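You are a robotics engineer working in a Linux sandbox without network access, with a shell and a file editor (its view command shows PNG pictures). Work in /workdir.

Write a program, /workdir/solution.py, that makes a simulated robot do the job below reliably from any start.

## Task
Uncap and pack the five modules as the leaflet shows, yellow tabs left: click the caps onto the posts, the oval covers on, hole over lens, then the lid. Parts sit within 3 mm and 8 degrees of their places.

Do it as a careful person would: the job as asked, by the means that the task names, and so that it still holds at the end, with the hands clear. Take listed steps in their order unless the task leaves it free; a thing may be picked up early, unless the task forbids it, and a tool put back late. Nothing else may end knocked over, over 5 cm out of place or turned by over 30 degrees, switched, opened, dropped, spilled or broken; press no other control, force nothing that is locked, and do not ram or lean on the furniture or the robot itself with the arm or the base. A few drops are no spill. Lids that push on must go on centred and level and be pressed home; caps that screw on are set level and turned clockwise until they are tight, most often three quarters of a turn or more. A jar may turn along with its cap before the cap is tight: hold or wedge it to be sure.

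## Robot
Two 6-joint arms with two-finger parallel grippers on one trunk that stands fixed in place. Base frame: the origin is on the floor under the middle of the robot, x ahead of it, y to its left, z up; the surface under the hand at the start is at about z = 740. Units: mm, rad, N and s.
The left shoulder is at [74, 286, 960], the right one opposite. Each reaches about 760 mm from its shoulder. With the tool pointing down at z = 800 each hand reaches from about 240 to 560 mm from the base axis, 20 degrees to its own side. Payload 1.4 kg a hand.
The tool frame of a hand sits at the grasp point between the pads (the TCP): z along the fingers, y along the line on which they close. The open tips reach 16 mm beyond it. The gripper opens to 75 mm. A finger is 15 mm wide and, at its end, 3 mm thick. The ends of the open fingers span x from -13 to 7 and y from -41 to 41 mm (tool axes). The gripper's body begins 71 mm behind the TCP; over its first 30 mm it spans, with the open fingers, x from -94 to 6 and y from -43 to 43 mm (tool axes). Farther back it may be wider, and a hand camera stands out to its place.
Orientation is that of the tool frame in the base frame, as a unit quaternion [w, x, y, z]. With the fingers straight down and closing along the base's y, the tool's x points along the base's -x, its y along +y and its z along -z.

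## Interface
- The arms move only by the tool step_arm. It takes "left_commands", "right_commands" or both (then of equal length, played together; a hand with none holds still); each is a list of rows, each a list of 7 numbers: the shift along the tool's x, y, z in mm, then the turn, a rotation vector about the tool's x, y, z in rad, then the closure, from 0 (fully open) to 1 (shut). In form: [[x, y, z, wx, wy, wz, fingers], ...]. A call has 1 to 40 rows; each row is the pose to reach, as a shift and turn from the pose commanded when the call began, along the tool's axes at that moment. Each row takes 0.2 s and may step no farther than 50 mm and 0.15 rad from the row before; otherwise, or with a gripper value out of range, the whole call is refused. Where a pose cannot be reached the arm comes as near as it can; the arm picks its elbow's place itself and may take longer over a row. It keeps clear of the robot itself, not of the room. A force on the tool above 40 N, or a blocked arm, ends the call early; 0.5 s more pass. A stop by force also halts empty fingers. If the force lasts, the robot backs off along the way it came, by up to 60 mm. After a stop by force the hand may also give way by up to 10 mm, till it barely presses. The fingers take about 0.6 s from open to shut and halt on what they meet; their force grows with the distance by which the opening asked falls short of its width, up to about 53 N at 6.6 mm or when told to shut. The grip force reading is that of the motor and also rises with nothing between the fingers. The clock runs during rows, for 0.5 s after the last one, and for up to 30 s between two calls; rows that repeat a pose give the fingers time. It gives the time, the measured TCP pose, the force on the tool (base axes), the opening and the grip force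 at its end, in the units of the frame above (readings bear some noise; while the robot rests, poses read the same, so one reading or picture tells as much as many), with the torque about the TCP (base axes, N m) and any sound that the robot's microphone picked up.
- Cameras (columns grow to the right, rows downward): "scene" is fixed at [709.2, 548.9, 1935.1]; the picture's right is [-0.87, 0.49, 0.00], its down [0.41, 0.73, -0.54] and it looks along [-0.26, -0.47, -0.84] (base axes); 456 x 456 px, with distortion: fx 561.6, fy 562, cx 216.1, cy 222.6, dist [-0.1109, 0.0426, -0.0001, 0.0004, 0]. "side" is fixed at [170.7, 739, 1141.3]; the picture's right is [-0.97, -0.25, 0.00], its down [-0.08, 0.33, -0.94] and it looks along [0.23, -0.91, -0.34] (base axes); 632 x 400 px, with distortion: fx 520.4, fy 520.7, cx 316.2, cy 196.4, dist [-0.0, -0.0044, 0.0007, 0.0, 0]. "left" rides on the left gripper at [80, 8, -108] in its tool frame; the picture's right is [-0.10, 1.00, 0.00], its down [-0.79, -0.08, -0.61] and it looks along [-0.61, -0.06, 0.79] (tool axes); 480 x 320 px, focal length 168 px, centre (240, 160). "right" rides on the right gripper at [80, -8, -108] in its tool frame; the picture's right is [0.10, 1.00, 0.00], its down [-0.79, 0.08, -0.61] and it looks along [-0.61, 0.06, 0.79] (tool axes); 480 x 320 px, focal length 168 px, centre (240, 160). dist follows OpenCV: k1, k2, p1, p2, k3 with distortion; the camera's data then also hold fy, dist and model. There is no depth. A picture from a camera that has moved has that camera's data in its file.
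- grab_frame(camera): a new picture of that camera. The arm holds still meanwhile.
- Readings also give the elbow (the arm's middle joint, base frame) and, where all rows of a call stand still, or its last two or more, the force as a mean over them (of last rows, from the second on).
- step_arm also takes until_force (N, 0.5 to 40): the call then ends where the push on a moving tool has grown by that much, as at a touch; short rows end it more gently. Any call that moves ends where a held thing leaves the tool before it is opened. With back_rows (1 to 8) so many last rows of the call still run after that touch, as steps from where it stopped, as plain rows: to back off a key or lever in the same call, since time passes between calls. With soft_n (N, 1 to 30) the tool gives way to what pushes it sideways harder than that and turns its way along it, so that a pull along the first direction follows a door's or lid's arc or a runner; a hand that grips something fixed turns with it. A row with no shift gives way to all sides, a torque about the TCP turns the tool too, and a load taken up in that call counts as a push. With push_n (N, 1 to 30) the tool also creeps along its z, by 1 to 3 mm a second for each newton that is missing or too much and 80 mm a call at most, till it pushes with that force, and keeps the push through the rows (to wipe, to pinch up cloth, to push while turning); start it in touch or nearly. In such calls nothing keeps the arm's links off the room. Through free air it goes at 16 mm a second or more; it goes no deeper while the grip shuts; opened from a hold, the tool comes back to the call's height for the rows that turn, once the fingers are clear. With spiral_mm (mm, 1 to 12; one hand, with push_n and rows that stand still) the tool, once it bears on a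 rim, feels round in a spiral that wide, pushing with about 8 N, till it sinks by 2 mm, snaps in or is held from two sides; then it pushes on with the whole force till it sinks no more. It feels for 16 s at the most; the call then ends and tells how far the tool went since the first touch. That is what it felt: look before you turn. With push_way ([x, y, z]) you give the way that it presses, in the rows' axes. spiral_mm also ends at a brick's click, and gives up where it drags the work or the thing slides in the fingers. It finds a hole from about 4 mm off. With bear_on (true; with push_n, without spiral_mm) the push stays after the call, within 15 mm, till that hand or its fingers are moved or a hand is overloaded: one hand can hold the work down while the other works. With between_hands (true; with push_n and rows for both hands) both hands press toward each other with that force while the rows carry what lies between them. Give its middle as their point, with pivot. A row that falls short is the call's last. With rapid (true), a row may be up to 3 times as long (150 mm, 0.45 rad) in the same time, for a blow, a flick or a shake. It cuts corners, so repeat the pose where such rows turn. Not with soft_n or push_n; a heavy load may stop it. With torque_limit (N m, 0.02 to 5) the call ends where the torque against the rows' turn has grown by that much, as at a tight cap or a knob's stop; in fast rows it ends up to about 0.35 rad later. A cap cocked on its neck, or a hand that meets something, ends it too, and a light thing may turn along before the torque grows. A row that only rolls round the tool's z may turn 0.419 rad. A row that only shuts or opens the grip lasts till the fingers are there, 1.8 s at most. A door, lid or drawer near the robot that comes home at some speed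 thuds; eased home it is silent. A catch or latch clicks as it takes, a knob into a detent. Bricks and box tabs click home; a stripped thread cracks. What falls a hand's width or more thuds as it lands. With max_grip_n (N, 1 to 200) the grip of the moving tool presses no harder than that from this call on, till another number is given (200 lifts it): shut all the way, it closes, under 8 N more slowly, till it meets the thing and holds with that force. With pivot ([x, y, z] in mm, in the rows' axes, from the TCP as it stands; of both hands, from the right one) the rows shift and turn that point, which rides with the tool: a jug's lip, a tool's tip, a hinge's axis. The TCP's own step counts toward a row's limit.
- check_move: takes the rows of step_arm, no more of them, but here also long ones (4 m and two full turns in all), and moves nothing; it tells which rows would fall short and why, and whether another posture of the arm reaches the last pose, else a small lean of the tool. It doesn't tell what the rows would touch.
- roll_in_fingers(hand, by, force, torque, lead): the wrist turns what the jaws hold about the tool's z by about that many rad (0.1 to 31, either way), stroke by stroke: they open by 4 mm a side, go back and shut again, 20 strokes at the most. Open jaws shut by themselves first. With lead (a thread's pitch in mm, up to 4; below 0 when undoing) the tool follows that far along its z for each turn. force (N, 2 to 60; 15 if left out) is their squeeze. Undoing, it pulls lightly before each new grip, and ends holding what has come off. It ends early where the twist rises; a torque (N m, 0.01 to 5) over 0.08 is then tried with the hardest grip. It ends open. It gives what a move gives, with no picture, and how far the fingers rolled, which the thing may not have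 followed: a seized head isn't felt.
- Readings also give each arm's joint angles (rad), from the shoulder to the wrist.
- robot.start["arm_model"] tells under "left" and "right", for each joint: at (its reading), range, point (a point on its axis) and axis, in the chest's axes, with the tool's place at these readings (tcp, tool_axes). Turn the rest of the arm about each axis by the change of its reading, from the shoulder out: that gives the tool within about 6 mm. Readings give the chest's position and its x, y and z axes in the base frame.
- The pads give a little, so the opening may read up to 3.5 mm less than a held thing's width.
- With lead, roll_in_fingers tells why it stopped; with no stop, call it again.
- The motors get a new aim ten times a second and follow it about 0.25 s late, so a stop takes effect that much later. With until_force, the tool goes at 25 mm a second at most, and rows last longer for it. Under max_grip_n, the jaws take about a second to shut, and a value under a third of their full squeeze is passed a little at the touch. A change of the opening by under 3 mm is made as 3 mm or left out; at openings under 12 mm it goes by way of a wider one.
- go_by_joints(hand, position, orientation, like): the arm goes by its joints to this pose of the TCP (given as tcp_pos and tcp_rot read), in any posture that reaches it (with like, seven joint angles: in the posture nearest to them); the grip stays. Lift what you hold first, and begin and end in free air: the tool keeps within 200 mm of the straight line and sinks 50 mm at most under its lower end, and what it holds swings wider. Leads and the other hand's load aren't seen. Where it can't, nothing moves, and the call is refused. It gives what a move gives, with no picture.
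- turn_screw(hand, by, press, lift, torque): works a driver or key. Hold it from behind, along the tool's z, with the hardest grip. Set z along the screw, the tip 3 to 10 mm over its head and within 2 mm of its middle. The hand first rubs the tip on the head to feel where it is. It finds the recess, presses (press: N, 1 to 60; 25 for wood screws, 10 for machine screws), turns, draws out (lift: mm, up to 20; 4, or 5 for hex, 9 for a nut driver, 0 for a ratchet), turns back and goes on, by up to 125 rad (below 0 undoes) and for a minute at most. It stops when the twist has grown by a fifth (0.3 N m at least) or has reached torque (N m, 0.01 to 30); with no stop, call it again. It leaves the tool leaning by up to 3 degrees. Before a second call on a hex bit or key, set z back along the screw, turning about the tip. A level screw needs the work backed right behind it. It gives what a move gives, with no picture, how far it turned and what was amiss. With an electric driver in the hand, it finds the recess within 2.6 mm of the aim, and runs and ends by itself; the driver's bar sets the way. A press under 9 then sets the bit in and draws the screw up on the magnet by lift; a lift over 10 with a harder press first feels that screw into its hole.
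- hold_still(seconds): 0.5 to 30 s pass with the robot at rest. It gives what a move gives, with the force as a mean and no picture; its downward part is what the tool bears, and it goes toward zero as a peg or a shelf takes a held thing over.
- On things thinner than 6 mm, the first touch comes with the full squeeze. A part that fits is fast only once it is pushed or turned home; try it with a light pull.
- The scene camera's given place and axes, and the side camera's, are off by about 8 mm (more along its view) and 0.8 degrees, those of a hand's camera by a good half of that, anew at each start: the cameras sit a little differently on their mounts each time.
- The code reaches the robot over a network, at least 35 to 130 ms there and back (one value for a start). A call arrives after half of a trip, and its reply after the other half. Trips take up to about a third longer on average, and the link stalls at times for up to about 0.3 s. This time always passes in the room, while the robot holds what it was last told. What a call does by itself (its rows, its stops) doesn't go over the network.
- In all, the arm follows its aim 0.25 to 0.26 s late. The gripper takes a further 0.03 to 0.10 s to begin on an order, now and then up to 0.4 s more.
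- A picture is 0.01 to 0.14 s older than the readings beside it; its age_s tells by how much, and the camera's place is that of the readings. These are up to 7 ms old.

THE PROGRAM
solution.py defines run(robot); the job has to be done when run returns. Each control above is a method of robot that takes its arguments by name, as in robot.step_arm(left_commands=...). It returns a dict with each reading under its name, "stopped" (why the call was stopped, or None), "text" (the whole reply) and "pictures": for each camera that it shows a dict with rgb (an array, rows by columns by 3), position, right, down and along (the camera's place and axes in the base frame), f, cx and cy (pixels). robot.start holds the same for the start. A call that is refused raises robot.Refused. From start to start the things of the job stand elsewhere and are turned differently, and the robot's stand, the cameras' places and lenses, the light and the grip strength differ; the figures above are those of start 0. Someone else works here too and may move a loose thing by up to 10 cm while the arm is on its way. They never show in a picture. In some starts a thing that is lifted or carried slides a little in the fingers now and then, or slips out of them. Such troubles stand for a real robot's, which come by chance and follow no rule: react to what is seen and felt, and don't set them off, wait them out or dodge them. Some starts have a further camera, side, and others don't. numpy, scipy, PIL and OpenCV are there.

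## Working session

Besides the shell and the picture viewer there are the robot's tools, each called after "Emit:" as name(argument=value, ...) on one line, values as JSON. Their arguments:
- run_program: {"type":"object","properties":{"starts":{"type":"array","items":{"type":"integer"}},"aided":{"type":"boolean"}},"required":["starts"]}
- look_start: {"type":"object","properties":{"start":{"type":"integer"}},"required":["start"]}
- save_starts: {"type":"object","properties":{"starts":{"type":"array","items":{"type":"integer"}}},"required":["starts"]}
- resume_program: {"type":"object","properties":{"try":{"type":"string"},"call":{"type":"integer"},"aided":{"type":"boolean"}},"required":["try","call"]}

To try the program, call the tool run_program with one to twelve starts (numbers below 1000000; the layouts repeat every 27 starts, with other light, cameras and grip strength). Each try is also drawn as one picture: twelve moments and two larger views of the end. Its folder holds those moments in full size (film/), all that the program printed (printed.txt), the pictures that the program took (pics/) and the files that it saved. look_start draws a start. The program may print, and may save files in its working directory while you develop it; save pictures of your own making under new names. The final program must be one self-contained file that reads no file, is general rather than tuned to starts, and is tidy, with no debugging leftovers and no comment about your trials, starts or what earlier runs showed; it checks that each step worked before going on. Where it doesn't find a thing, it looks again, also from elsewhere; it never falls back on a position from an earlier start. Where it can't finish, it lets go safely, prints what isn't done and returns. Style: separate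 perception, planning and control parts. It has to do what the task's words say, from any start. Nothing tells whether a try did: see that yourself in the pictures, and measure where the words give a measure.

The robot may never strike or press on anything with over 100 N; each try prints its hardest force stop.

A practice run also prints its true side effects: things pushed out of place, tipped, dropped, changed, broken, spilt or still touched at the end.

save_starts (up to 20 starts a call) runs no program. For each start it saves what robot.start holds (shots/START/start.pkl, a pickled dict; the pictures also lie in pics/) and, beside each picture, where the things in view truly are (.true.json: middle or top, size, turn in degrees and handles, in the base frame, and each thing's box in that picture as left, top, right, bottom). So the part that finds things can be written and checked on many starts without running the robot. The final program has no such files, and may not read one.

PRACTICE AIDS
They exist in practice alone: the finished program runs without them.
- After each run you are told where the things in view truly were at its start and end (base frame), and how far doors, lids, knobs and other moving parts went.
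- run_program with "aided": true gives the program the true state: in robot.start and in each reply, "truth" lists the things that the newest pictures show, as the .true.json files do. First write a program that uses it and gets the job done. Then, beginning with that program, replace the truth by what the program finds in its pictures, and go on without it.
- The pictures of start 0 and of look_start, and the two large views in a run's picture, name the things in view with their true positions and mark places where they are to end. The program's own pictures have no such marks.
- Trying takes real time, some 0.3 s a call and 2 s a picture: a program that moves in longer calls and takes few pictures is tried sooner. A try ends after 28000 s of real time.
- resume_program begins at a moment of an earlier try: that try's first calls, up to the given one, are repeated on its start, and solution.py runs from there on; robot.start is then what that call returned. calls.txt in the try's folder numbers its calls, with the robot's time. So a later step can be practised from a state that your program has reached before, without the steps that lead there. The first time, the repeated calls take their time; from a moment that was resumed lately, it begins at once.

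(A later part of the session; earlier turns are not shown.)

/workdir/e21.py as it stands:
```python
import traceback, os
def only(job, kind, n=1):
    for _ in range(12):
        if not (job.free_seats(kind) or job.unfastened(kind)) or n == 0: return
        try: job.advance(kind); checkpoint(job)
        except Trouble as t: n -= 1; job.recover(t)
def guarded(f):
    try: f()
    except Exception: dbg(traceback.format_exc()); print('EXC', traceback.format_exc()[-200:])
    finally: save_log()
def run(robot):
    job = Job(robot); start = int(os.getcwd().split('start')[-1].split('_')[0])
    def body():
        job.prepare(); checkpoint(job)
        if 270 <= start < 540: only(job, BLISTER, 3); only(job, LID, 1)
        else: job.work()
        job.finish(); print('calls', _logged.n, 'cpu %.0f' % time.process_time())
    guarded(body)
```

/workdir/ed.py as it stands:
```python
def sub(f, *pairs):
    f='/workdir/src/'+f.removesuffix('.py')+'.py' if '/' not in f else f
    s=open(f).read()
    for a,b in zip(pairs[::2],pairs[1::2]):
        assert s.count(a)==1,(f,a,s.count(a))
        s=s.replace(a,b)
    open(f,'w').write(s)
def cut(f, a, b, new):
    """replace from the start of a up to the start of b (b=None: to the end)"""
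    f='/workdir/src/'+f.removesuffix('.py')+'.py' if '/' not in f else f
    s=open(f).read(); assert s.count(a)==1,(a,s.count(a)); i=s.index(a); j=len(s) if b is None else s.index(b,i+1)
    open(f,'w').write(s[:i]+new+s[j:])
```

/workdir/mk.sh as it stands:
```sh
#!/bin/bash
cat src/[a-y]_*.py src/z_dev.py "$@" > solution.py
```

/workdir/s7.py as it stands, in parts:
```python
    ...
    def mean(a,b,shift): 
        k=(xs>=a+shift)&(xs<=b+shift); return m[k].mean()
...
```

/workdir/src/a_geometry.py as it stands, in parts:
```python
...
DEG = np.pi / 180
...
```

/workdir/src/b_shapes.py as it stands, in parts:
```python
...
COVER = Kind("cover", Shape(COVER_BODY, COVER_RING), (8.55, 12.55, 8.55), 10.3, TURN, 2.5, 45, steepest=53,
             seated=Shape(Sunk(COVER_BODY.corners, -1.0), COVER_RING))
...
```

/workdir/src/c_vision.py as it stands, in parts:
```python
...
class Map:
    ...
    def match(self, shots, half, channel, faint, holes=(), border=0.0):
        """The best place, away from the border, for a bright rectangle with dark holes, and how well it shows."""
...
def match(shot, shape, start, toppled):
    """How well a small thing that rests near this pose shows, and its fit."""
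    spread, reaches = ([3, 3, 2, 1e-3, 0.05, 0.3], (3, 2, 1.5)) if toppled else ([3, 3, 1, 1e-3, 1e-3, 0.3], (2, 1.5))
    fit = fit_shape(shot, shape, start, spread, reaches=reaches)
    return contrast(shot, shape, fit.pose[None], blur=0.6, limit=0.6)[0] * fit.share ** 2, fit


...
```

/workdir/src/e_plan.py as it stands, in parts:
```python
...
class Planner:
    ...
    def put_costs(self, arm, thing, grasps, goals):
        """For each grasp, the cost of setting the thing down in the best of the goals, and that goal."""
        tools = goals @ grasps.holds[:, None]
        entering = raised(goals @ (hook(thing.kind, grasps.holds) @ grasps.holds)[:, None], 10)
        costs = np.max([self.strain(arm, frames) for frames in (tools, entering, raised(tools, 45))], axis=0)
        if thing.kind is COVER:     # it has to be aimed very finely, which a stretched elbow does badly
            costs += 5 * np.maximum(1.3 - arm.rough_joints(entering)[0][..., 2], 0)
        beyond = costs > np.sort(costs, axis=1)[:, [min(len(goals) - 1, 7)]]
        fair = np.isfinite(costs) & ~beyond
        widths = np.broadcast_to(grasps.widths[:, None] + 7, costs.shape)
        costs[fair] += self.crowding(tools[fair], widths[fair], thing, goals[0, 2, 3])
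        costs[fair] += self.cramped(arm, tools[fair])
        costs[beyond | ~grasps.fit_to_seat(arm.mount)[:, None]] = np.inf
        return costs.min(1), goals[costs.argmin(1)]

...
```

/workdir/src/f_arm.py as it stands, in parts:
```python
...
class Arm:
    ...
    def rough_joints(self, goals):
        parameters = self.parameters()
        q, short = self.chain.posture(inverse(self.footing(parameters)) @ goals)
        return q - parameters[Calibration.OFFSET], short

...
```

```bash
cd /workdir; cat > x38.py <<'E'
import re,glob,collections,numpy as np
R=[]
for f in sorted(glob.glob('runs/05[4-9]*/dev.txt')+glob.glob('runs/06[05]*/dev.txt')):
    cur=None
    for l in open(f):
        m=re.match(r'  plan cover (\w+) cost (\S+) final (\w+) lean (\d+)',l)
        if m: cur=dict(run=f.split('/')[1],side=m[1],lean=int(m[4]),dips=0,foot=None,ok=None); continue
        if cur is None: continue
        m=re.match(r'    foot \[(.*?)\] tips (\S+)',l)
        if m: cur['foot']=np.array(m[1].split(),float); cur['tips']=float(m[2]); R.append(cur)
        if 'DIP cover' in l: cur['dips']+=1
        if 'DOWN cover' in l: cur['ok']=True
        if 'no way into' in l: cur['ok']=False
for lean in sorted({r['lean'] for r in R}):
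    X=[r for r in R if r['lean']==lean]
    print(lean,len(X),'dips',collections.Counter(r['dips'] for r in X).most_common(),'fail',sum(r['ok'] is False for r in X),'foot |xy| %.1f z mean %.1f sd %.1f'%(np.mean([np.linalg.norm(r['foot'][:2]) for r in X]),np.mean([r['foot'][2] for r in X]),np.std([r['foot'][2] for r in X])))
for r in R:
    if r['dips']>2 or r['lean']>32: print(r)
E
python x38.py
```

```text
0 85 dips [(1, 73), (2, 7), (3, 2), (5, 2), (6, 1)] fail 0 foot |xy| 1.0 z mean -1.6 sd 0.8
8 64 dips [(1, 40), (2, 12), (5, 5), (10, 3), (7, 2), (6, 2)] fail 3 foot |xy| 1.1 z mean -1.4 sd 0.9
15 50 dips [(1, 36), (2, 4), (5, 4), (10, 3), (7, 1), (8, 1), (6, 1)] fail 3 foot |xy| 1.4 z mean -1.3 sd 0.8
22 32 dips [(1, 22), (2, 4), (0, 2), (6, 1), (4, 1), (3, 1), (5, 1)] fail 0 foot |xy| 1.9 z mean -1.4 sd 2.1
30 16 dips [(1, 12), (0, 1), (5, 1), (8, 1), (6, 1)] fail 0 foot |xy| 1.6 z mean -0.9 sd 0.7
38 9 dips [(1, 4), (2, 2), (10, 2), (5, 1)] fail 2 foot |xy| 3.5 z mean -1.4 sd 0.7
45 8 dips [(10, 2), (1, 2), (7, 1), (5, 1), (2, 1), (3, 1)] fail 2 foot |xy| 2.8 z mean -0.6 sd 0.8
52 1 dips [(1, 1)] fail 0 foot |xy| 6.6 z mean 0.8 sd 0.0
{'run': '054_start1089', 'side': 'left', 'lean': 45, 'dips': 10, 'foot': array([-1.23,  0.05,  0.17]), 'ok': False, 'tips': 1.6}
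{'run': '055_start564', 'side': 'right', 'lean': 0, 'dips': 3, 'foot': array([-0.21, -0.03,  0.32]), 'ok': True, 'tips': 0.5}
{'run': '055_start564', 'side': 'left', 'lean': 15, 'dips': 7, 'foot': array([ 0.51, -0.04, -0.5 ]), 'ok': True, 'tips': 2.1}
{'run': '055_start564', 'side': 'right', 'lean': 0, 'dips': 5, 'foot': array([ 0.14,  0.02, -0.22]), 'ok': True, 'tips': 2.0}
{'run': '055_start565', 'side': 'right', 'lean': 8, 'dips': 7, 'foot': array([ 1.33,  0.05, -1.73]), 'ok': True, 'tips': 2.5}
{'run': '055_start566', 'side': 'left', 'lean': 22, 'dips': 6, 'foot': array([ 0.57, -0.06, -0.43]), 'ok': True, 'tips': 2.0}
{'run': '055_start566', 'side': 'right', 'lean': 15, 'dips': 8, 'foot': array([ 2.08,  0.25, -1.94]), 'ok': True, 'tips': 7.3}
{'run': '055_start566', 'side': 'left', 'lean': 15, 'dips': 5, 'foot': array([ 1.35, -0.16, -1.33]), 'ok': True, 'tips': 3.5}
{'run': '055_start569', 'side': 'right', 'lean': 8, 'dips': 6, 'foot': array([ 0.79,  0.08, -1.01]), 'ok': None, 'tips': 3.3}
{'run': '055_start575', 'side': 'right', 'lean': 45, 'dips': 10, 'foot': array([ 5.31,  0.47, -1.43]), 'ok': False, 'tips': 2.2}
{'run': '055_start575', 'side': 'right', 'lean': 45, 'dips': 7, 'foot': array([ 6.87,  0.65, -2.01]), 'ok': None, 'tips': 4.4}
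{'run': '055_start575', 'side': 'left', 'lean': 30, 'dips': 5, 'foot': array([ 1.55, -0.09, -0.91]), 'ok': True, 'tips': 1.8}
{'run': '055_start575', 'side': 'right', 'lean': 52, 'dips': 1, 'foot': array([-6.61, -0.62,  0.84]), 'ok': True, 'tips': 1.5}
{'run': '055_start579', 'side': 'right', 'lean': 30, 'dips': 8, 'foot': array([ 0.16,  0.01, -0.09]), 'ok': True, 'tips': 1.9}
{'run': '055_start579', 'side': 'right', 'lean': 38, 'dips': 1, 'foot': array([ 2.41,  0.13, -0.98]), 'ok': True, 'tips': 3.0}
{'run': '056_start580', 'side': 'right', 'lean': 38, 'dips': 5, 'foot': array([ 3.16,  0.26, -1.27]), 'ok': True, 'tips': 2.4}
{'run': '056_start580', 'side': 'right', 'lean': 30, 'dips': 6, 'foot': array([ 4.92,  0.44, -2.85]), 'ok': True, 'tips': 6.1}
{'run': '056_start587', 'side': 'left', 'lean': 8, 'dips': 10, 'foot': array([ 1.72, -0.23, -2.13]), 'ok': False, 'tips': 4.7}
{'run': '056_start587', 'side': 'left', 'lean': 8, 'dips': 5, 'foot': array([ 2.28, -0.33, -2.82]), 'ok': True, 'tips': 5.0}
{'run': '056_start590', 'side': 'left', 'lean': 8, 'dips': 10, 'foot': array([ 1.15, -0.1 , -1.35]), 'ok': False, 'tips': 1.1}
{'run': '056_start590', 'side': 'left', 'lean': 0, 'dips': 6, 'foot': array([ 1.11, -0.11, -1.77]), 'ok': True, 'tips': 2.2}
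{'run': '056_start590', 'side': 'left', 'lean': 8, 'dips': 7, 'foot': array([ 0.64, -0.05, -0.79]), 'ok': True, 'tips': 2.1}
{'run': '056_start590', 'side': 'left', 'lean': 15, 'dips': 10, 'foot': array([ 1.74, -0.12, -1.73]), 'ok': False, 'tips': 5.0}
{'run': '056_start590', 'side': 'left', 'lean': 15, 'dips': 5, 'foot': array([ 2.17, -0.17, -2.1 ]), 'ok': True, 'tips': 3.3}
{'run': '056_start592', 'side': 'right', 'lean': 0, 'dips': 3, 'foot': array([ 1.04,  0.1 , -1.74]), 'ok': None, 'tips': 4.4}
{'run': '056_start602', 'side': 'left', 'lean': 22, 'dips': 4, 'foot': array([ 1.53, -0.13, -1.09]), 'ok': True, 'tips': 4.3}
{'run': '056_start602', 'side': 'right', 'lean': 45, 'dips': 1, 'foot': array([-1.93, -0.15,  0.59]), 'ok': True, 'tips': 1.9}
{'run': '057_start596', 'side': 'left', 'lean': 15, 'dips': 6, 'foot': array([ 1.71, -0.16, -1.69]), 'ok': True, 'tips': 7.1}
{'run': '057_start605', 'side': 'left', 'lean': 8, 'dips': 5, 'foot': array([ 1.81, -0.13, -2.34]), 'ok': True, 'tips': 4.2}
{'run': '057_start605', 'side': 'left', 'lean': 15, 'dips': 10, 'foot': array([ 3.28, -0.3 , -3.3 ]), 'ok': False, 'tips': 5.8}
{'run': '057_start614', 'side': 'left', 'lean': 8, 'dips': 6, 'foot': array([ 1.31, -0.1 , -1.66]), 'ok': True, 'tips': 3.7}
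{'run': '057_start614', 'side': 'left', 'lean': 15, 'dips': 5, 'foot': array([ 1.78, -0.15, -1.87]), 'ok': True, 'tips': 3.8}
{'run': '057_start617', 'side': 'left', 'lean': 8, 'dips': 5, 'foot': array([ 3.05, -0.25, -3.77]), 'ok': True, 'tips': 5.4}
{'run': '057_start617', 'side': 'left', 'lean': 15, 'dips': 10, 'foot': array([ 2.97, -0.23, -2.95]), 'ok': False, 'tips': 4.1}
{'run': '057_start617', 'side': 'left', 'lean': 8, 'dips': 10, 'foot': array([ 1.49, -0.11, -1.93]), 'ok': False, 'tips': 3.8}
{'run': '057_start629', 'side': 'right', 'lean': 38, 'dips': 1, 'foot': array([ 1.69,  0.09, -0.73]), 'ok': True, 'tips': 2.9}
{'run': '057_start629', 'side': 'right', 'lean': 45, 'dips': 5, 'foot': array([ 3.71,  0.25, -1.07]), 'ok': True, 'tips': 2.3}
{'run': '060_start812', 'side': 'left', 'lean': 15, 'dips': 5, 'foot': array([ 1.86, -0.21, -1.86]), 'ok': True, 'tips': 3.3}
{'run': '060_start815', 'side': 'right', 'lean': 22, 'dips': 3, 'foot': array([ 2.67,  0.22, -1.93]), 'ok': True, 'tips': -1.4}
{'run': '060_start819', 'side': 'left', 'lean': 38, 'dips': 1, 'foot': array([ 4.31, -0.16, -1.64]), 'ok': True, 'tips': 1.8}
{'run': '060_start819', 'side': 'left', 'lean': 45, 'dips': 1, 'foot': array([ 3.46, -0.14, -0.89]), 'ok': True, 'tips': 1.7}
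{'run': '060_start826', 'side': 'left', 'lean': 8, 'dips': 5, 'foot': array([ 0.3 , -0.02, -0.37]), 'ok': True, 'tips': 1.8}
{'run': '060_start826', 'side': 'right', 'lean': 45, 'dips': 2, 'foot': array([ 0.06,  0.  , -0.02]), 'ok': None, 'tips': 1.7}
{'run': '065_start845', 'side': 'right', 'lean': 38, 'dips': 2, 'foot': array([ 0.64,  0.02, -0.27]), 'ok': True, 'tips': 0.8}
{'run': '065_start845', 'side': 'right', 'lean': 45, 'dips': 3, 'foot': array([-0.06, -0.  ,  0.02]), 'ok': True, 'tips': 2.4}
{'run': '065_start848', 'side': 'left', 'lean': 0, 'dips': 5, 'foot': array([ 0.8 , -0.07, -1.42]), 'ok': True, 'tips': 3.1}
{'run': '065_start849', 'side': 'left', 'lean': 8, 'dips': 5, 'foot': array([ 2.55, -0.25, -3.28]), 'ok': True, 'tips': 4.8}
{'run': '065_start849', 'side': 'right', 'lean': 38, 'dips': 2, 'foot': array([ 2.41,  0.22, -0.94]), 'ok': True, 'tips': 0.8}
{'run': '065_start850', 'side': 'right', 'lean': 38, 'dips': 10, 'foot': array([ 5.17,  0.52, -2.02]), 'ok': False, 'tips': 1.1}
{'run': '065_start850', 'side': 'right', 'lean': 38, 'dips': 10, 'foot': array([ 5.35,  0.44, -2.25]), 'ok': False, 'tips': 3.5}
{'run': '065_start850', 'side': 'right', 'lean': 38, 'dips': 1, 'foot': array([ 6.26,  0.46, -2.66]), 'ok': True, 'tips': 3.5}
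{'run': '065_start857', 'side': 'left', 'lean': 22, 'dips': 5, 'foot': array([ 2.56, -0.23, -1.88]), 'ok': True, 'tips': 3.5}
```

```bash
cd /workdir; cat > ed23.py <<'E'
from ed import *
sub('e_plan', """        if thing.kind is COVER:     # it has to be aimed very finely, which a stretched elbow does badly
            costs += 5 * np.maximum(1.3 - arm.rough_joints(entering)[0][..., 2], 0)
""", """        if thing.kind is COVER:     # it has to be aimed very finely, which a stretched elbow or a slanting hand does badly
            costs += 5 * np.maximum(1.3 - arm.rough_joints(entering)[0][..., 2], 0)
            costs += 0.6 * np.maximum(np.arccos(np.clip(-tools[..., 2, 2], -1, 1)) / DEG - 31, 0)
""")
E
python ed23.py; ./mk.sh e21.py
```

```text
(no output)
```

Emit:
run_program(starts=[864,865,866,872,877,886,887,890,892,895,896,897], aided=true)

```text
start 864: the program ran to its end; ended at 2176 s after 1283 calls; force stops 1, the hardest at 40 N; side effects: none; picture: runs/066_start864/film.png
truly, at the start (base frame, mm): blister strip middle [306.0, -141.0, 746.0], turned -94.0 degrees; sample module middle [430.0, 254.0, 758.0], turned -49.0 degrees; sample module middle [436.0, 149.0, 758.0], turned -144.0 degrees; sample module middle [373.0, 195.0, 758.0], turned 26.0 degrees; sample module middle [308.0, 241.0, 758.0], turned -104.0 degrees; sample module middle [315.0, 134.0, 758.0], turned 76.0 degrees; round transport cap middle [430.0, 254.0, 765.0], turned -49.0 degrees; oval face cover middle [667.0, -348.0, 745.0], turned 122.0 degrees; round transport cap middle [436.0, 149.0, 765.0], turned -144.0 degrees; oval face cover middle [463.0, -329.0, 753.0], turned 175.0 degrees; round transport cap middle [373.0, 195.0, 765.0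], turned 26.0 degrees; oval face cover middle [510.0, -434.0, 753.0], turned 150.0 degrees; round transport cap middle [308.0, 241.0, 765.0], turned -104.0 degrees; oval face cover middle [389.0, -461.0, 745.0], turned 115.0 degrees; round transport cap middle [315.0, 134.0, 765.0], turned 76.0 degrees; oval face cover middle [472.0, -480.0, 753.0], turned -41.0 degrees
truly, at the end (base frame, mm): blister strip middle [395.0, -120.0, 756.0], turned -90.0 degrees; sample module middle [395.0, -87.0, 761.0], turned -91.0 degrees; sample module middle [394.0, -53.0, 761.0], turned -90.0 degrees; sample module middle [394.0, -120.0, 761.0], turned -95.0 degrees; sample module middle [394.0, -155.0, 761.0], turned -93.0 degrees; sample module middle [394.0, -188.0, 761.0], turned -90.0 degrees; round transport cap middle [470.0, -210.0, 767.0], turned 179.0 degrees; oval face cover middle [395.0, -53.0, 768.0], turned -90.0 degrees; round transport cap middle [470.0, -120.0, 767.0], turned 86.0 degrees; oval face cover middle [394.0, -188.0, 768.0], turned -90.0 degrees; round transport cap middle [470.0, -75.0, 767.0], turned -102.0 degrees; oval face cover middle [394.0, -120.0, 768.0], turned -93.0 degrees; round transport cap middle [470.0, -165.0, 767.0], turned -76.0 degrees; oval face cover middle [394.0, -155.0, 768.0], turned -91.0 degrees; round transport cap middle [470.0, -30.0, 767.0], turned 149.0 degrees; oval face cover middle [395.0, -87.0, 768.0], turned -89.0 degrees
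All five modules are packed.
calls 1283 cpu 178

start 865: the program ran to its end; ended at 2643 s after 1563 calls; force stops 0; side effects: none; picture: runs/066_start865/film.png
truly, at the start (base frame, mm): blister strip middle [355.0, -409.0, 746.0], turned -92.0 degrees; sample module middle [396.0, 211.0, 758.0], turned -52.0 degrees; sample module middle [397.0, 106.0, 758.0], turned -147.0 degrees; sample module middle [337.0, 155.0, 758.0], turned 23.0 degrees; sample module middle [274.0, 204.0, 758.0], turned -107.0 degrees; sample module middle [275.0, 97.0, 758.0], turned 73.0 degrees; round transport cap middle [396.0, 211.0, 765.0], turned -52.0 degrees; oval face cover middle [470.0, -269.0, 745.0], turned 114.0 degrees; round transport cap middle [397.0, 106.0, 765.0], turned -147.0 degrees; oval face cover middle [449.0, -337.0, 753.0], turned 119.0 degrees; round transport cap middle [337.0, 155.0, 765.0], turned 23.0 degrees; oval face cover middle [496.0, -380.0, 753.0], turned 165.0 degrees; round transport cap middle [274.0, 204.0, 765.0], turned -107.0 degrees; oval face cover middle [430.0, -404.0, 753.0], turned -1.0 degrees; round transport cap middle [275.0, 97.0, 765.0], turned 73.0 degrees; oval face cover middle [692.0, -410.0, 745.0], turned 45.0 degrees
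truly, at the end (base frame, mm): blister strip middle [395.0, -121.0, 756.0], turned 90.0 degrees; sample module middle [394.0, -87.0, 761.0], turned -91.0 degrees; sample module middle [394.0, -121.0, 761.0], turned -89.0 degrees; sample module middle [394.0, -155.0, 761.0], turned -91.0 degrees; sample module middle [394.0, -53.0, 761.0], turned -88.0 degrees; sample module middle [393.0, -187.0, 761.0], turned -88.0 degrees; round transport cap middle [470.0, -75.0, 767.0], turned -136.0 degrees; oval face cover middle [394.0, -87.0, 768.0], turned -92.0 degrees; round transport cap middle [470.0, -120.0, 767.0], turned 167.0 degrees; oval face cover middle [393.0, -187.0, 768.0], turned -90.0 degrees; round transport cap middle [470.0, -165.0, 767.0], turned 5.0 degrees; oval face cover middle [394.0, -155.0, 768.0], turned -91.0 degrees; round transport cap middle [470.0, -210.0, 767.0], turned 166.0 degrees; oval face cover middle [394.0, -121.0, 768.0], turned -90.0 degrees; round transport cap middle [470.0, -30.0, 767.0], turned 149.0 degrees; oval face cover middle [394.0, -53.0, 768.0], turned -90.0 degrees
All five modules are packed.
calls 1563 cpu 320

start 866: the program ran to its end; ended at 4033 s after 2045 calls; force stops 0; side effects: none; picture: runs/066_start866/film.png
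truly, at the start (base frame, mm): blister strip middle [354.0, -274.0, 746.0], turned -90.0 degrees; sample module middle [539.0, 374.0, 758.0], turned -53.0 degrees; sample module middle [538.0, 269.0, 758.0], turned -148.0 degrees; sample module middle [478.0, 319.0, 758.0], turned 22.0 degrees; sample module middle [417.0, 369.0, 758.0], turned -108.0 degrees; sample module middle [416.0, 262.0, 758.0], turned 72.0 degrees; round transport cap middle [539.0, 374.0, 765.0], turned -53.0 degrees; oval face cover middle [509.0, -182.0, 745.0], turned -47.0 degrees; round transport cap middle [538.0, 269.0, 765.0], turned -148.0 degrees; oval face cover middle [494.0, -328.0, 753.0], turned 4.0 degrees; round transport cap middle [478.0, 319.0, 765.0], turned 22.0 degrees; oval face cover middle [546.0, -310.0, 753.0], turned 71.0 degrees; round transport cap middle [417.0, 369.0, 765.0], turned -108.0 degrees; oval face cover middle [454.0, -404.0, 753.0], turned 170.0 degrees; round transport cap middle [416.0, 262.0, 765.0], turned 72.0 degrees; oval face cover middle [352.0, -340.0, 747.0], turned 53.0 degrees
truly, at the end (base frame, mm): blister strip middle [395.0, -21.0, 756.0], turned -90.0 degrees; sample module middle [394.0, -55.0, 761.0], turned -92.0 degrees; sample module middle [394.0, 47.0, 761.0], turned -89.0 degrees; sample module middle [394.0, -88.0, 761.0], turned -88.0 degrees; sample module middle [394.0, 12.0, 761.0], turned -91.0 degrees; sample module middle [394.0, -21.0, 761.0], turned -90.0 degrees; round transport cap middle [470.0, 25.0, 767.0], turned 91.0 degrees; oval face cover middle [394.0, -21.0, 768.0], turned -88.0 degrees; round transport cap middle [470.0, -110.0, 767.0], turned -137.0 degrees; oval face cover middle [394.0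, -88.0, 768.0], turned -90.0 degrees; round transport cap middle [470.0, 70.0, 767.0], turned -70.0 degrees; oval face cover middle [394.0, -55.0, 768.0], turned -90.0 degrees; round transport cap middle [470.0, -65.0, 767.0], turned -26.0 degrees; oval face cover middle [394.0, 12.0, 768.0], turned -88.0 degrees; round transport cap middle [470.0, -20.0, 767.0], turned 141.0 degrees; oval face cover middle [394.0, 47.0, 768.0], turned -91.0 degrees
All five modules are packed.
calls 2045 cpu 865

start 872: the program ran to its end; ended at 2365 s after 1419 calls; force stops 0; side effects: none; picture: runs/066_start872/film.png
truly, at the start (base frame, mm): blister strip middle [430.0, -126.0, 746.0], turned 87.0 degrees; sample module middle [545.0, 411.0, 758.0], turned -55.0 degrees; sample module middle [542.0, 306.0, 758.0], turned -150.0 degrees; sample module middle [483.0, 357.0, 758.0], turned 20.0 degrees; sample module middle [423.0, 409.0, 758.0], turned -110.0 degrees; sample module middle [420.0, 302.0, 758.0], turned 70.0 degrees; round transport cap middle [545.0, 411.0, 765.0], turned -55.0 degrees; oval face cover middle [704.0, -36.0, 745.0], turned 79.0 degrees; round transport cap middle [542.0, 306.0, 765.0], turned -150.0 degrees; oval face cover middle [548.0, -216.0, 753.0], turned -3.0 degrees; round transport cap middle [483.0, 357.0, 765.0], turned 20.0 degrees; oval face cover middle [668.0, -91.0, 745.0], turned 96.0 degrees; round transport cap middle [423.0, 409.0, 765.0], turned -110.0 degrees; oval face cover middle [580.0, -262.0, 753.0], turned 25.0 degrees; round transport cap middle [420.0, 302.0, 765.0], turned 70.0 degrees; oval face cover middle [595.0, -303.0, 753.0], turned -87.0 degrees
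truly, at the end (base frame, mm): blister strip middle [496.0, 80.0, 756.0], turned 90.0 degrees; sample module middle [494.0, 47.0, 761.0], turned -89.0 degrees; sample module middle [495.0, 115.0, 761.0], turned -91.0 degrees; sample module middle [497.0, 148.0, 761.0], turned -89.0 degrees; sample module middle [494.0, 81.0, 761.0], turned -89.0 degrees; sample module middle [495.0, 13.0, 761.0], turned -92.0 degrees; round transport cap middle [570.0, 80.0, 767.0], turned -149.0 degrees; oval face cover middle [495.0, 47.0, 768.0], turned -91.0 degrees; round transport cap middle [570.0, 125.0, 767.0], turned 0.0 degrees; oval face cover middle [495.0, 13.0, 768.0], turned -91.0 degrees; round transport cap middle [570.0, 35.0, 767.0], turned 179.0 degrees; oval face cover middle [494.0, 81.0, 768.0], turned -89.0 degrees; round transport cap middle [570.0, 170.0, 767.0], turned -21.0 degrees; oval face cover middle [495.0, 115.0, 768.0], turned -90.0 degrees; round transport cap middle [570.0, -10.0, 767.0], turned -75.0 degrees; oval face cover middle [497.0, 148.0, 768.0], turned -90.0 degrees
All five modules are packed.
calls 1419 cpu 173

start 877: the program ran to its end; ended at 1948 s after 1087 calls; force stops 0; side effects: none; picture: runs/066_start877/film.png
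truly, at the start (base frame, mm): blister strip middle [403.0, -258.0, 746.0], turned -91.0 degrees; sample module middle [522.0, 357.0, 758.0], turned -81.0 degrees; sample module middle [473.0, 264.0, 758.0], turned -176.0 degrees; sample module middle [443.0, 336.0, 758.0], turned -6.0 degrees; sample module middle [412.0, 409.0, 758.0], turned -136.0 degrees; sample module middle [362.0, 315.0, 758.0], turned 44.0 degrees; round transport cap middle [522.0, 357.0, 765.0], turned -81.0 degrees; oval face cover middle [615.0, -92.0, 745.0], turned -72.0 degrees; round transport cap middle [473.0, 264.0, 765.0], turned -176.0 degrees; oval face cover middle [474.0, -254.0, 753.0], turned 131.0 degrees; round transport cap middle [443.0, 336.0, 765.0], turned -6.0 degrees; oval face cover middle [639.0, -142.0, 745.0], turned 67.0 degrees; round transport cap middle [412.0, 409.0, 765.0], turned -136.0 degrees; oval face cover middle [483.0, -316.0, 753.0], turned -112.0 degrees; round transport cap middle [362.0, 315.0, 765.0], turned 44.0 degrees; oval face cover middle [698.0, -151.0, 745.0], turned 3.0 degrees
truly, at the end (base frame, mm): blister strip middle [445.0, 30.0, 756.0], turned -90.0 degrees; sample module middle [444.0, -4.0, 761.0], turned -91.0 degrees; sample module middle [444.0, 31.0, 761.0], turned -90.0 degrees; sample module middle [444.0, -37.0, 761.0], turned -91.0 degrees; sample module middle [444.0, 98.0, 761.0], turned -88.0 degrees; sample module middle [444.0, 64.0, 761.0], turned -87.0 degrees; round transport cap middle [520.0, -60.0, 767.0], turned 27.0 degrees; oval face cover middle [444.0, -4.0, 768.0], turned -89.0 degrees; round transport cap middle [520.0, -15.0, 767.0], turned 91.0 degrees; oval face cover middle [444.0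, 98.0, 768.0], turned -89.0 degrees; round transport cap middle [520.0, 120.0, 767.0], turned -106.0 degrees; oval face cover middle [445.0, 64.0, 768.0], turned -90.0 degrees; round transport cap middle [520.0, 75.0, 767.0], turned -60.0 degrees; oval face cover middle [444.0, -37.0, 768.0], turned -92.0 degrees; round transport cap middle [520.0, 30.0, 767.0], turned 120.0 degrees; oval face cover middle [444.0, 31.0, 768.0], turned -89.0 degrees
All five modules are packed.
calls 1087 cpu 142

start 886: the program ran to its end; ended at 2179 s after 1276 calls; force stops 1, the hardest at 40 N; side effects: none; picture: runs/066_start886/film.png
truly, at the start (base frame, mm): blister strip middle [319.0, -33.0, 746.0], turned 85.0 degrees; sample module middle [482.0, 339.0, 758.0], turned -67.0 degrees; sample module middle [457.0, 237.0, 758.0], turned -162.0 degrees; sample module middle [411.0, 300.0, 758.0], turned 8.0 degrees; sample module middle [363.0, 363.0, 758.0], turned -122.0 degrees; sample module middle [337.0, 259.0, 758.0], turned 58.0 degrees; round transport cap middle [482.0, 339.0, 765.0], turned -67.0 degrees; oval face cover middle [564.0, -163.0, 745.0], turned -27.0 degrees; round transport cap middle [457.0, 237.0, 765.0], turned -162.0 degrees; oval face cover middle [478.0, -244.0, 753.0], turned -82.0 degrees; round transport cap middle [411.0, 300.0, 765.0], turned 8.0 degrees; oval face cover middle [547.0, -286.0, 753.0], turned 116.0 degrees; round transport cap middle [363.0, 363.0, 765.0], turned -122.0 degrees; oval face cover middle [482.0, -317.0, 753.0], turned -27.0 degrees; round transport cap middle [337.0, 259.0, 765.0], turned 58.0 degrees; oval face cover middle [502.0, -400.0, 753.0], turned -149.0 degrees
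truly, at the end (base frame, mm): blister strip middle [446.0, -20.0, 756.0], turned 90.0 degrees; sample module middle [445.0, 46.0, 761.0], turned -90.0 degrees; sample module middle [445.0, -88.0, 761.0], turned -90.0 degrees; sample module middle [445.0, 12.0, 761.0], turned -89.0 degrees; sample module middle [445.0, -21.0, 761.0], turned -89.0 degrees; sample module middle [445.0, -55.0, 761.0], turned -91.0 degrees; round transport cap middle [520.0, 70.0, 767.0], turned 161.0 degrees; oval face cover middle [445.0, 46.0, 768.0], turned -89.0 degrees; round transport cap middle [520.0, 25.0, 767.0], turned 65.0 degrees; oval face cover middle [445.0, -88.0, 768.0], turned -90.0 degrees; round transport cap middle [520.0, -110.0, 767.0], turned 34.0 degrees; oval face cover middle [445.0, -55.0, 768.0], turned -89.0 degrees; round transport cap middle [520.0, -20.0, 767.0], turned 150.0 degrees; oval face cover middle [445.0, -21.0, 768.0], turned -90.0 degrees; round transport cap middle [520.0, -65.0, 767.0], turned 31.0 degrees; oval face cover middle [445.0, 12.0, 768.0], turned -89.0 degrees
All five modules are packed.
calls 1276 cpu 228

start 887: the program ran to its end; ended at 1975 s after 1177 calls; force stops 0; side effects: none; picture: runs/066_start887/film.png
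truly, at the start (base frame, mm): blister strip middle [352.0, -263.0, 746.0], turned 80.0 degrees; sample module middle [449.0, 385.0, 758.0], turned -32.0 degrees; sample module middle [487.0, 287.0, 758.0], turned -127.0 degrees; sample module middle [413.0, 312.0, 758.0], turned 43.0 degrees; sample module middle [337.0, 336.0, 758.0], turned -87.0 degrees; sample module middle [376.0, 236.0, 758.0], turned 93.0 degrees; round transport cap middle [449.0, 385.0, 765.0], turned -32.0 degrees; oval face cover middle [528.0, -212.0, 753.0], turned -172.0 degrees; round transport cap middle [487.0, 287.0, 765.0], turned -127.0 degrees; oval face cover middle [460.0, -224.0, 753.0], turned -105.0 degrees; round transport cap middle [413.0, 312.0, 765.0], turned 43.0 degrees; oval face cover middle [635.0, -237.0, 745.0], turned 152.0 degrees; round transport cap middle [337.0, 336.0, 765.0], turned -87.0 degrees; oval face cover middle [364.0, -401.0, 745.0], turned 151.0 degrees; round transport cap middle [376.0, 236.0, 765.0], turned 93.0 degrees; oval face cover middle [661.0, -358.0, 745.0], turned 124.0 degrees
truly, at the end (base frame, mm): blister strip middle [396.0, 30.0, 756.0], turned 90.0 degrees; sample module middle [395.0, -37.0, 761.0], turned -92.0 degrees; sample module middle [395.0, 29.0, 761.0], turned -94.0 degrees; sample module middle [394.0, -4.0, 761.0], turned -90.0 degrees; sample module middle [394.0, 98.0, 761.0], turned -91.0 degrees; sample module middle [394.0, 64.0, 761.0], turned -92.0 degrees; round transport cap middle [470.0, 120.0, 767.0], turned 26.0 degrees; oval face cover middle [395.0, 29.0, 768.0], turned -94.0 degrees; round transport cap middle [470.0, 75.0, 767.0], turned 81.0 degrees; oval face cover middle [395.0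, -37.0, 768.0], turned -90.0 degrees; round transport cap middle [470.0, -60.0, 767.0], turned 151.0 degrees; oval face cover middle [394.0, 64.0, 768.0], turned -91.0 degrees; round transport cap middle [470.0, -15.0, 767.0], turned 122.0 degrees; oval face cover middle [394.0, -4.0, 768.0], turned -91.0 degrees; round transport cap middle [470.0, 30.0, 767.0], turned -44.0 degrees; oval face cover middle [394.0, 98.0, 768.0], turned -92.0 degrees
All five modules are packed.
calls 1177 cpu 188

start 890: the program ran to its end; ended at 2178 s after 1332 calls; force stops 0; side effects: none; picture: runs/066_start890/film.png
truly, at the start (base frame, mm): blister strip middle [391.0, -351.0, 746.0], turned 89.0 degrees; sample module middle [521.0, 364.0, 758.0], turned -49.0 degrees; sample module middle [528.0, 259.0, 758.0], turned -144.0 degrees; sample module middle [465.0, 305.0, 758.0], turned 26.0 degrees; sample module middle [400.0, 351.0, 758.0], turned -104.0 degrees; sample module middle [407.0, 244.0, 758.0], turned 76.0 degrees; round transport cap middle [521.0, 364.0, 765.0], turned -49.0 degrees; oval face cover middle [637.0, -179.0, 745.0], turned 71.0 degrees; round transport cap middle [528.0, 259.0, 765.0], turned -144.0 degrees; oval face cover middle [578.0, -252.0, 753.0], turned 165.0 degrees; round transport cap middle [465.0, 305.0, 765.0], turned 26.0 degrees; oval face cover middle [655.0, -336.0, 745.0], turned 14.0 degrees; round transport cap middle [400.0, 351.0, 765.0], turned -104.0 degrees; oval face cover middle [518.0, -345.0, 753.0], turned -110.0 degrees; round transport cap middle [407.0, 244.0, 765.0], turned 76.0 degrees; oval face cover middle [646.0, -268.0, 745.0], turned -94.0 degrees
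truly, at the end (base frame, mm): blister strip middle [446.0, 30.0, 756.0], turned -90.0 degrees; sample module middle [445.0, 97.0, 761.0], turned -93.0 degrees; sample module middle [444.0, -5.0, 761.0], turned -86.0 degrees; sample module middle [447.0, -39.0, 761.0], turned -87.0 degrees; sample module middle [444.0, 29.0, 761.0], turned -89.0 degrees; sample module middle [445.0, 63.0, 761.0], turned -89.0 degrees; round transport cap middle [520.0, 75.0, 767.0], turned 149.0 degrees; oval face cover middle [445.0, 63.0, 768.0], turned -88.0 degrees; round transport cap middle [520.0, -15.0, 767.0], turned 30.0 degrees; oval face cover middle [445.0, -5.0, 768.0], turned -87.0 degrees; round transport cap middle [520.0, 120.0, 767.0], turned -88.0 degrees; oval face cover middle [445.0, 97.0, 768.0], turned -93.0 degrees; round transport cap middle [520.0, -60.0, 767.0], turned -109.0 degrees; oval face cover middle [447.0, -39.0, 768.0], turned -87.0 degrees; round transport cap middle [520.0, 30.0, 767.0], turned -45.0 degrees; oval face cover middle [444.0, 29.0, 768.0], turned -88.0 degrees
All five modules are packed.
calls 1332 cpu 186

start 892: the program ran to its end; ended at 2126 s after 1256 calls; force stops 0; side effects: none; picture: runs/066_start892/film.png
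truly, at the start (base frame, mm): blister strip middle [355.0, -409.0, 746.0], turned -92.0 degrees; sample module middle [396.0, 211.0, 758.0], turned -52.0 degrees; sample module middle [397.0, 106.0, 758.0], turned -147.0 degrees; sample module middle [337.0, 155.0, 758.0], turned 23.0 degrees; sample module middle [274.0, 204.0, 758.0], turned -107.0 degrees; sample module middle [275.0, 97.0, 758.0], turned 73.0 degrees; round transport cap middle [396.0, 211.0, 765.0], turned -52.0 degrees; oval face cover middle [470.0, -269.0, 745.0], turned 114.0 degrees; round transport cap middle [397.0, 106.0, 765.0], turned -147.0 degrees; oval face cover middle [449.0, -337.0, 753.0], turned 119.0 degrees; round transport cap middle [337.0, 155.0, 765.0], turned 23.0 degrees; oval face cover middle [496.0, -380.0, 753.0], turned 165.0 degrees; round transport cap middle [274.0, 204.0, 765.0], turned -107.0 degrees; oval face cover middle [430.0, -404.0, 753.0], turned -1.0 degrees; round transport cap middle [275.0, 97.0, 765.0], turned 73.0 degrees; oval face cover middle [692.0, -410.0, 745.0], turned 45.0 degrees
truly, at the end (base frame, mm): blister strip middle [395.0, -120.0, 756.0], turned 90.0 degrees; sample module middle [394.0, -87.0, 761.0], turned -90.0 degrees; sample module middle [394.0, -54.0, 761.0], turned -94.0 degrees; sample module middle [394.0, -154.0, 761.0], turned -89.0 degrees; sample module middle [394.0, -120.0, 761.0], turned -89.0 degrees; sample module middle [394.0, -188.0, 761.0], turned -90.0 degrees; round transport cap middle [470.0, -165.0, 767.0], turned -167.0 degrees; oval face cover middle [394.0, -120.0, 768.0], turned -89.0 degrees; round transport cap middle [470.0, -120.0, 767.0], turned -28.0 degrees; oval face cover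 middle [394.0, -188.0, 768.0], turned -90.0 degrees; round transport cap middle [470.0, -210.0, 767.0], turned -50.0 degrees; oval face cover middle [394.0, -154.0, 768.0], turned -90.0 degrees; round transport cap middle [470.0, -75.0, 767.0], turned -143.0 degrees; oval face cover middle [394.0, -87.0, 768.0], turned -90.0 degrees; round transport cap middle [470.0, -30.0, 767.0], turned 144.0 degrees; oval face cover middle [394.0, -54.0, 768.0], turned -90.0 degrees
All five modules are packed.
calls 1256 cpu 175

start 895: the program ran to its end; ended at 1909 s after 1104 calls; force stops 0; side effects: none; picture: runs/066_start895/film.png
truly, at the start (base frame, mm): blister strip middle [359.0, -368.0, 746.0], turned -88.0 degrees; sample module middle [517.0, 262.0, 758.0], turned -59.0 degrees; sample module middle [506.0, 157.0, 758.0], turned -154.0 degrees; sample module middle [452.0, 213.0, 758.0], turned 16.0 degrees; sample module middle [396.0, 269.0, 758.0], turned -114.0 degrees; sample module middle [384.0, 163.0, 758.0], turned 66.0 degrees; round transport cap middle [517.0, 262.0, 765.0], turned -59.0 degrees; oval face cover middle [597.0, -386.0, 745.0], turned 95.0 degrees; round transport cap middle [506.0, 157.0, 765.0], turned -154.0 degrees; oval face cover middle [449.0, -404.0, 753.0], turned -108.0 degrees; round transport cap middle [452.0, 213.0, 765.0], turned 16.0 degrees; oval face cover middle [524.0, -385.0, 753.0], turned 150.0 degrees; round transport cap middle [396.0, 269.0, 765.0], turned -114.0 degrees; oval face cover middle [504.0, -511.0, 753.0], turned -107.0 degrees; round transport cap middle [384.0, 163.0, 765.0], turned 66.0 degrees; oval face cover middle [351.0, -495.0, 745.0], turned -93.0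 degrees
truly, at the end (base frame, mm): blister strip middle [395.0, -119.0, 756.0], turned 90.0 degrees; sample module middle [394.0, -120.0, 761.0], turned -94.0 degrees; sample module middle [395.0, -87.0, 761.0], turned -92.0 degrees; sample module middle [394.0, -153.0, 761.0], turned -93.0 degrees; sample module middle [396.0, -53.0, 761.0], turned -93.0 degrees; sample module middle [394.0, -187.0, 761.0], turned -94.0 degrees; round transport cap middle [470.0, -165.0, 767.0], turned 105.0 degrees; oval face cover middle [394.0, -153.0, 768.0], turned -92.0 degrees; round transport cap middle [470.0, -75.0, 767.0], turned -78.0 degrees; oval face cover middle [395.0, -87.0, 768.0], turned -89.0 degrees; round transport cap middle [470.0, -210.0, 767.0], turned 117.0 degrees; oval face cover middle [394.0, -120.0, 768.0], turned -91.0 degrees; round transport cap middle [470.0, -120.0, 767.0], turned -24.0 degrees; oval face cover middle [396.0, -53.0, 768.0], turned -90.0 degrees; round transport cap middle [470.0, -30.0, 767.0], turned 138.0 degrees; oval face cover middle [394.0, -187.0, 768.0], turned -92.0 degrees
All five modules are packed.
calls 1104 cpu 158

start 896: the program ran to its end; ended at 2022 s after 1201 calls; force stops 0; side effects: none; picture: runs/066_start896/film.png
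truly, at the start (base frame, mm): blister strip middle [356.0, -287.0, 746.0], turned -90.0 degrees; sample module middle [416.0, 344.0, 758.0], turned -50.0 degrees; sample module middle [420.0, 239.0, 758.0], turned -145.0 degrees; sample module middle [358.0, 286.0, 758.0], turned 25.0 degrees; sample module middle [294.0, 333.0, 758.0], turned -105.0 degrees; sample module middle [299.0, 226.0, 758.0], turned 75.0 degrees; round transport cap middle [416.0, 344.0, 765.0], turned -50.0 degrees; oval face cover middle [544.0, -48.0, 745.0], turned 6.0 degrees; round transport cap middle [420.0, 239.0, 765.0], turned -145.0 degrees; oval face cover middle [432.0, -285.0, 753.0], turned -1.0 degrees; round transport cap middle [358.0, 286.0, 765.0], turned 25.0 degrees; oval face cover middle [610.0, -281.0, 745.0], turned 162.0 degrees; round transport cap middle [294.0, 333.0, 765.0], turned -105.0 degrees; oval face cover middle [582.0, -379.0, 745.0], turned -127.0 degrees; round transport cap middle [299.0, 226.0, 765.0], turned 75.0 degrees; oval face cover middle [427.0, -385.0, 753.0], turned -151.0 degrees
truly, at the end (base frame, mm): blister strip middle [396.0, -21.0, 756.0], turned -90.0 degrees; sample module middle [395.0, -20.0, 761.0], turned -87.0 degrees; sample module middle [395.0, 47.0, 761.0], turned -93.0 degrees; sample module middle [395.0, 13.0, 761.0], turned -89.0 degrees; sample module middle [395.0, -54.0, 761.0], turned -92.0 degrees; sample module middle [394.0, -88.0, 761.0], turned -88.0 degrees; round transport cap middle [470.0, -110.0, 767.0], turned 120.0 degrees; oval face cover middle [395.0, 47.0, 768.0], turned -91.0 degrees; round transport cap middle [470.0, 70.0, 767.0], turned -76.0 degrees; oval face cover middle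 [395.0, -54.0, 768.0], turned -91.0 degrees; round transport cap middle [470.0, -65.0, 767.0], turned 118.0 degrees; oval face cover middle [394.0, -88.0, 768.0], turned -90.0 degrees; round transport cap middle [470.0, 25.0, 767.0], turned 129.0 degrees; oval face cover middle [395.0, -20.0, 768.0], turned -89.0 degrees; round transport cap middle [470.0, -20.0, 767.0], turned 136.0 degrees; oval face cover middle [395.0, 13.0, 768.0], turned -90.0 degrees
All five modules are packed.
calls 1201 cpu 186

start 897: the program ran to its end; ended at 1989 s after 1135 calls; force stops 0; side effects: none; picture: runs/066_start897/film.png
truly, at the start (base frame, mm): blister strip middle [308.0, -359.0, 746.0], turned -97.0 degrees; sample module middle [437.0, 296.0, 758.0], turned -65.0 degrees; sample module middle [414.0, 194.0, 758.0], turned -160.0 degrees; sample module middle [367.0, 255.0, 758.0], turned 10.0 degrees; sample module middle [317.0, 317.0, 758.0], turned -120.0 degrees; sample module middle [294.0, 213.0, 758.0], turned 60.0 degrees; round transport cap middle [437.0, 296.0, 765.0], turned -65.0 degrees; oval face cover middle [547.0, -251.0, 745.0], turned 74.0 degrees; round transport cap middle [414.0, 194.0, 765.0], turned -160.0 degrees; oval face cover middle [567.0, -168.0, 745.0], turned 174.0 degrees; round transport cap middle [367.0, 255.0, 765.0], turned 10.0 degrees; oval face cover middle [553.0, -327.0, 745.0], turned 79.0 degrees; round transport cap middle [317.0, 317.0, 765.0], turned -120.0 degrees; oval face cover middle [394.0, -364.0, 753.0], turned -136.0 degrees; round transport cap middle [294.0, 213.0, 765.0], turned 60.0 degrees; oval face cover middle [640.0, -329.0, 745.0], turned 10.0 degrees
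truly, at the end (base frame, mm): blister strip middle [345.0, -70.0, 756.0], turned -90.0 degrees; sample module middle [344.0, -36.0, 761.0], turned -92.0 degrees; sample module middle [344.0, -70.0, 761.0], turned -91.0 degrees; sample module middle [345.0, -138.0, 761.0], turned -90.0 degrees; sample module middle [345.0, -104.0, 761.0], turned -90.0 degrees; sample module middle [344.0, -3.0, 761.0], turned -91.0 degrees; round transport cap middle [420.0, -25.0, 767.0], turned 158.0 degrees; oval face cover middle [344.0, -36.0, 768.0], turned -91.0 degrees; round transport cap middle [420.0, -160.0, 767.0], turned -134.0 degrees; oval face cover middle [344.0, -70.0, 768.0], turned -91.0 degrees; round transport cap middle [420.0, 20.0, 767.0], turned -135.0 degrees; oval face cover middle [346.0, -104.0, 768.0], turned -90.0 degrees; round transport cap middle [420.0, -70.0, 767.0], turned 74.0 degrees; oval face cover middle [344.0, -3.0, 768.0], turned -91.0 degrees; round transport cap middle [420.0, -115.0, 767.0], turned -43.0 degrees; oval face cover middle [345.0, -138.0, 768.0], turned -90.0 degrees
All five modules are packed.
calls 1135 cpu 191
```

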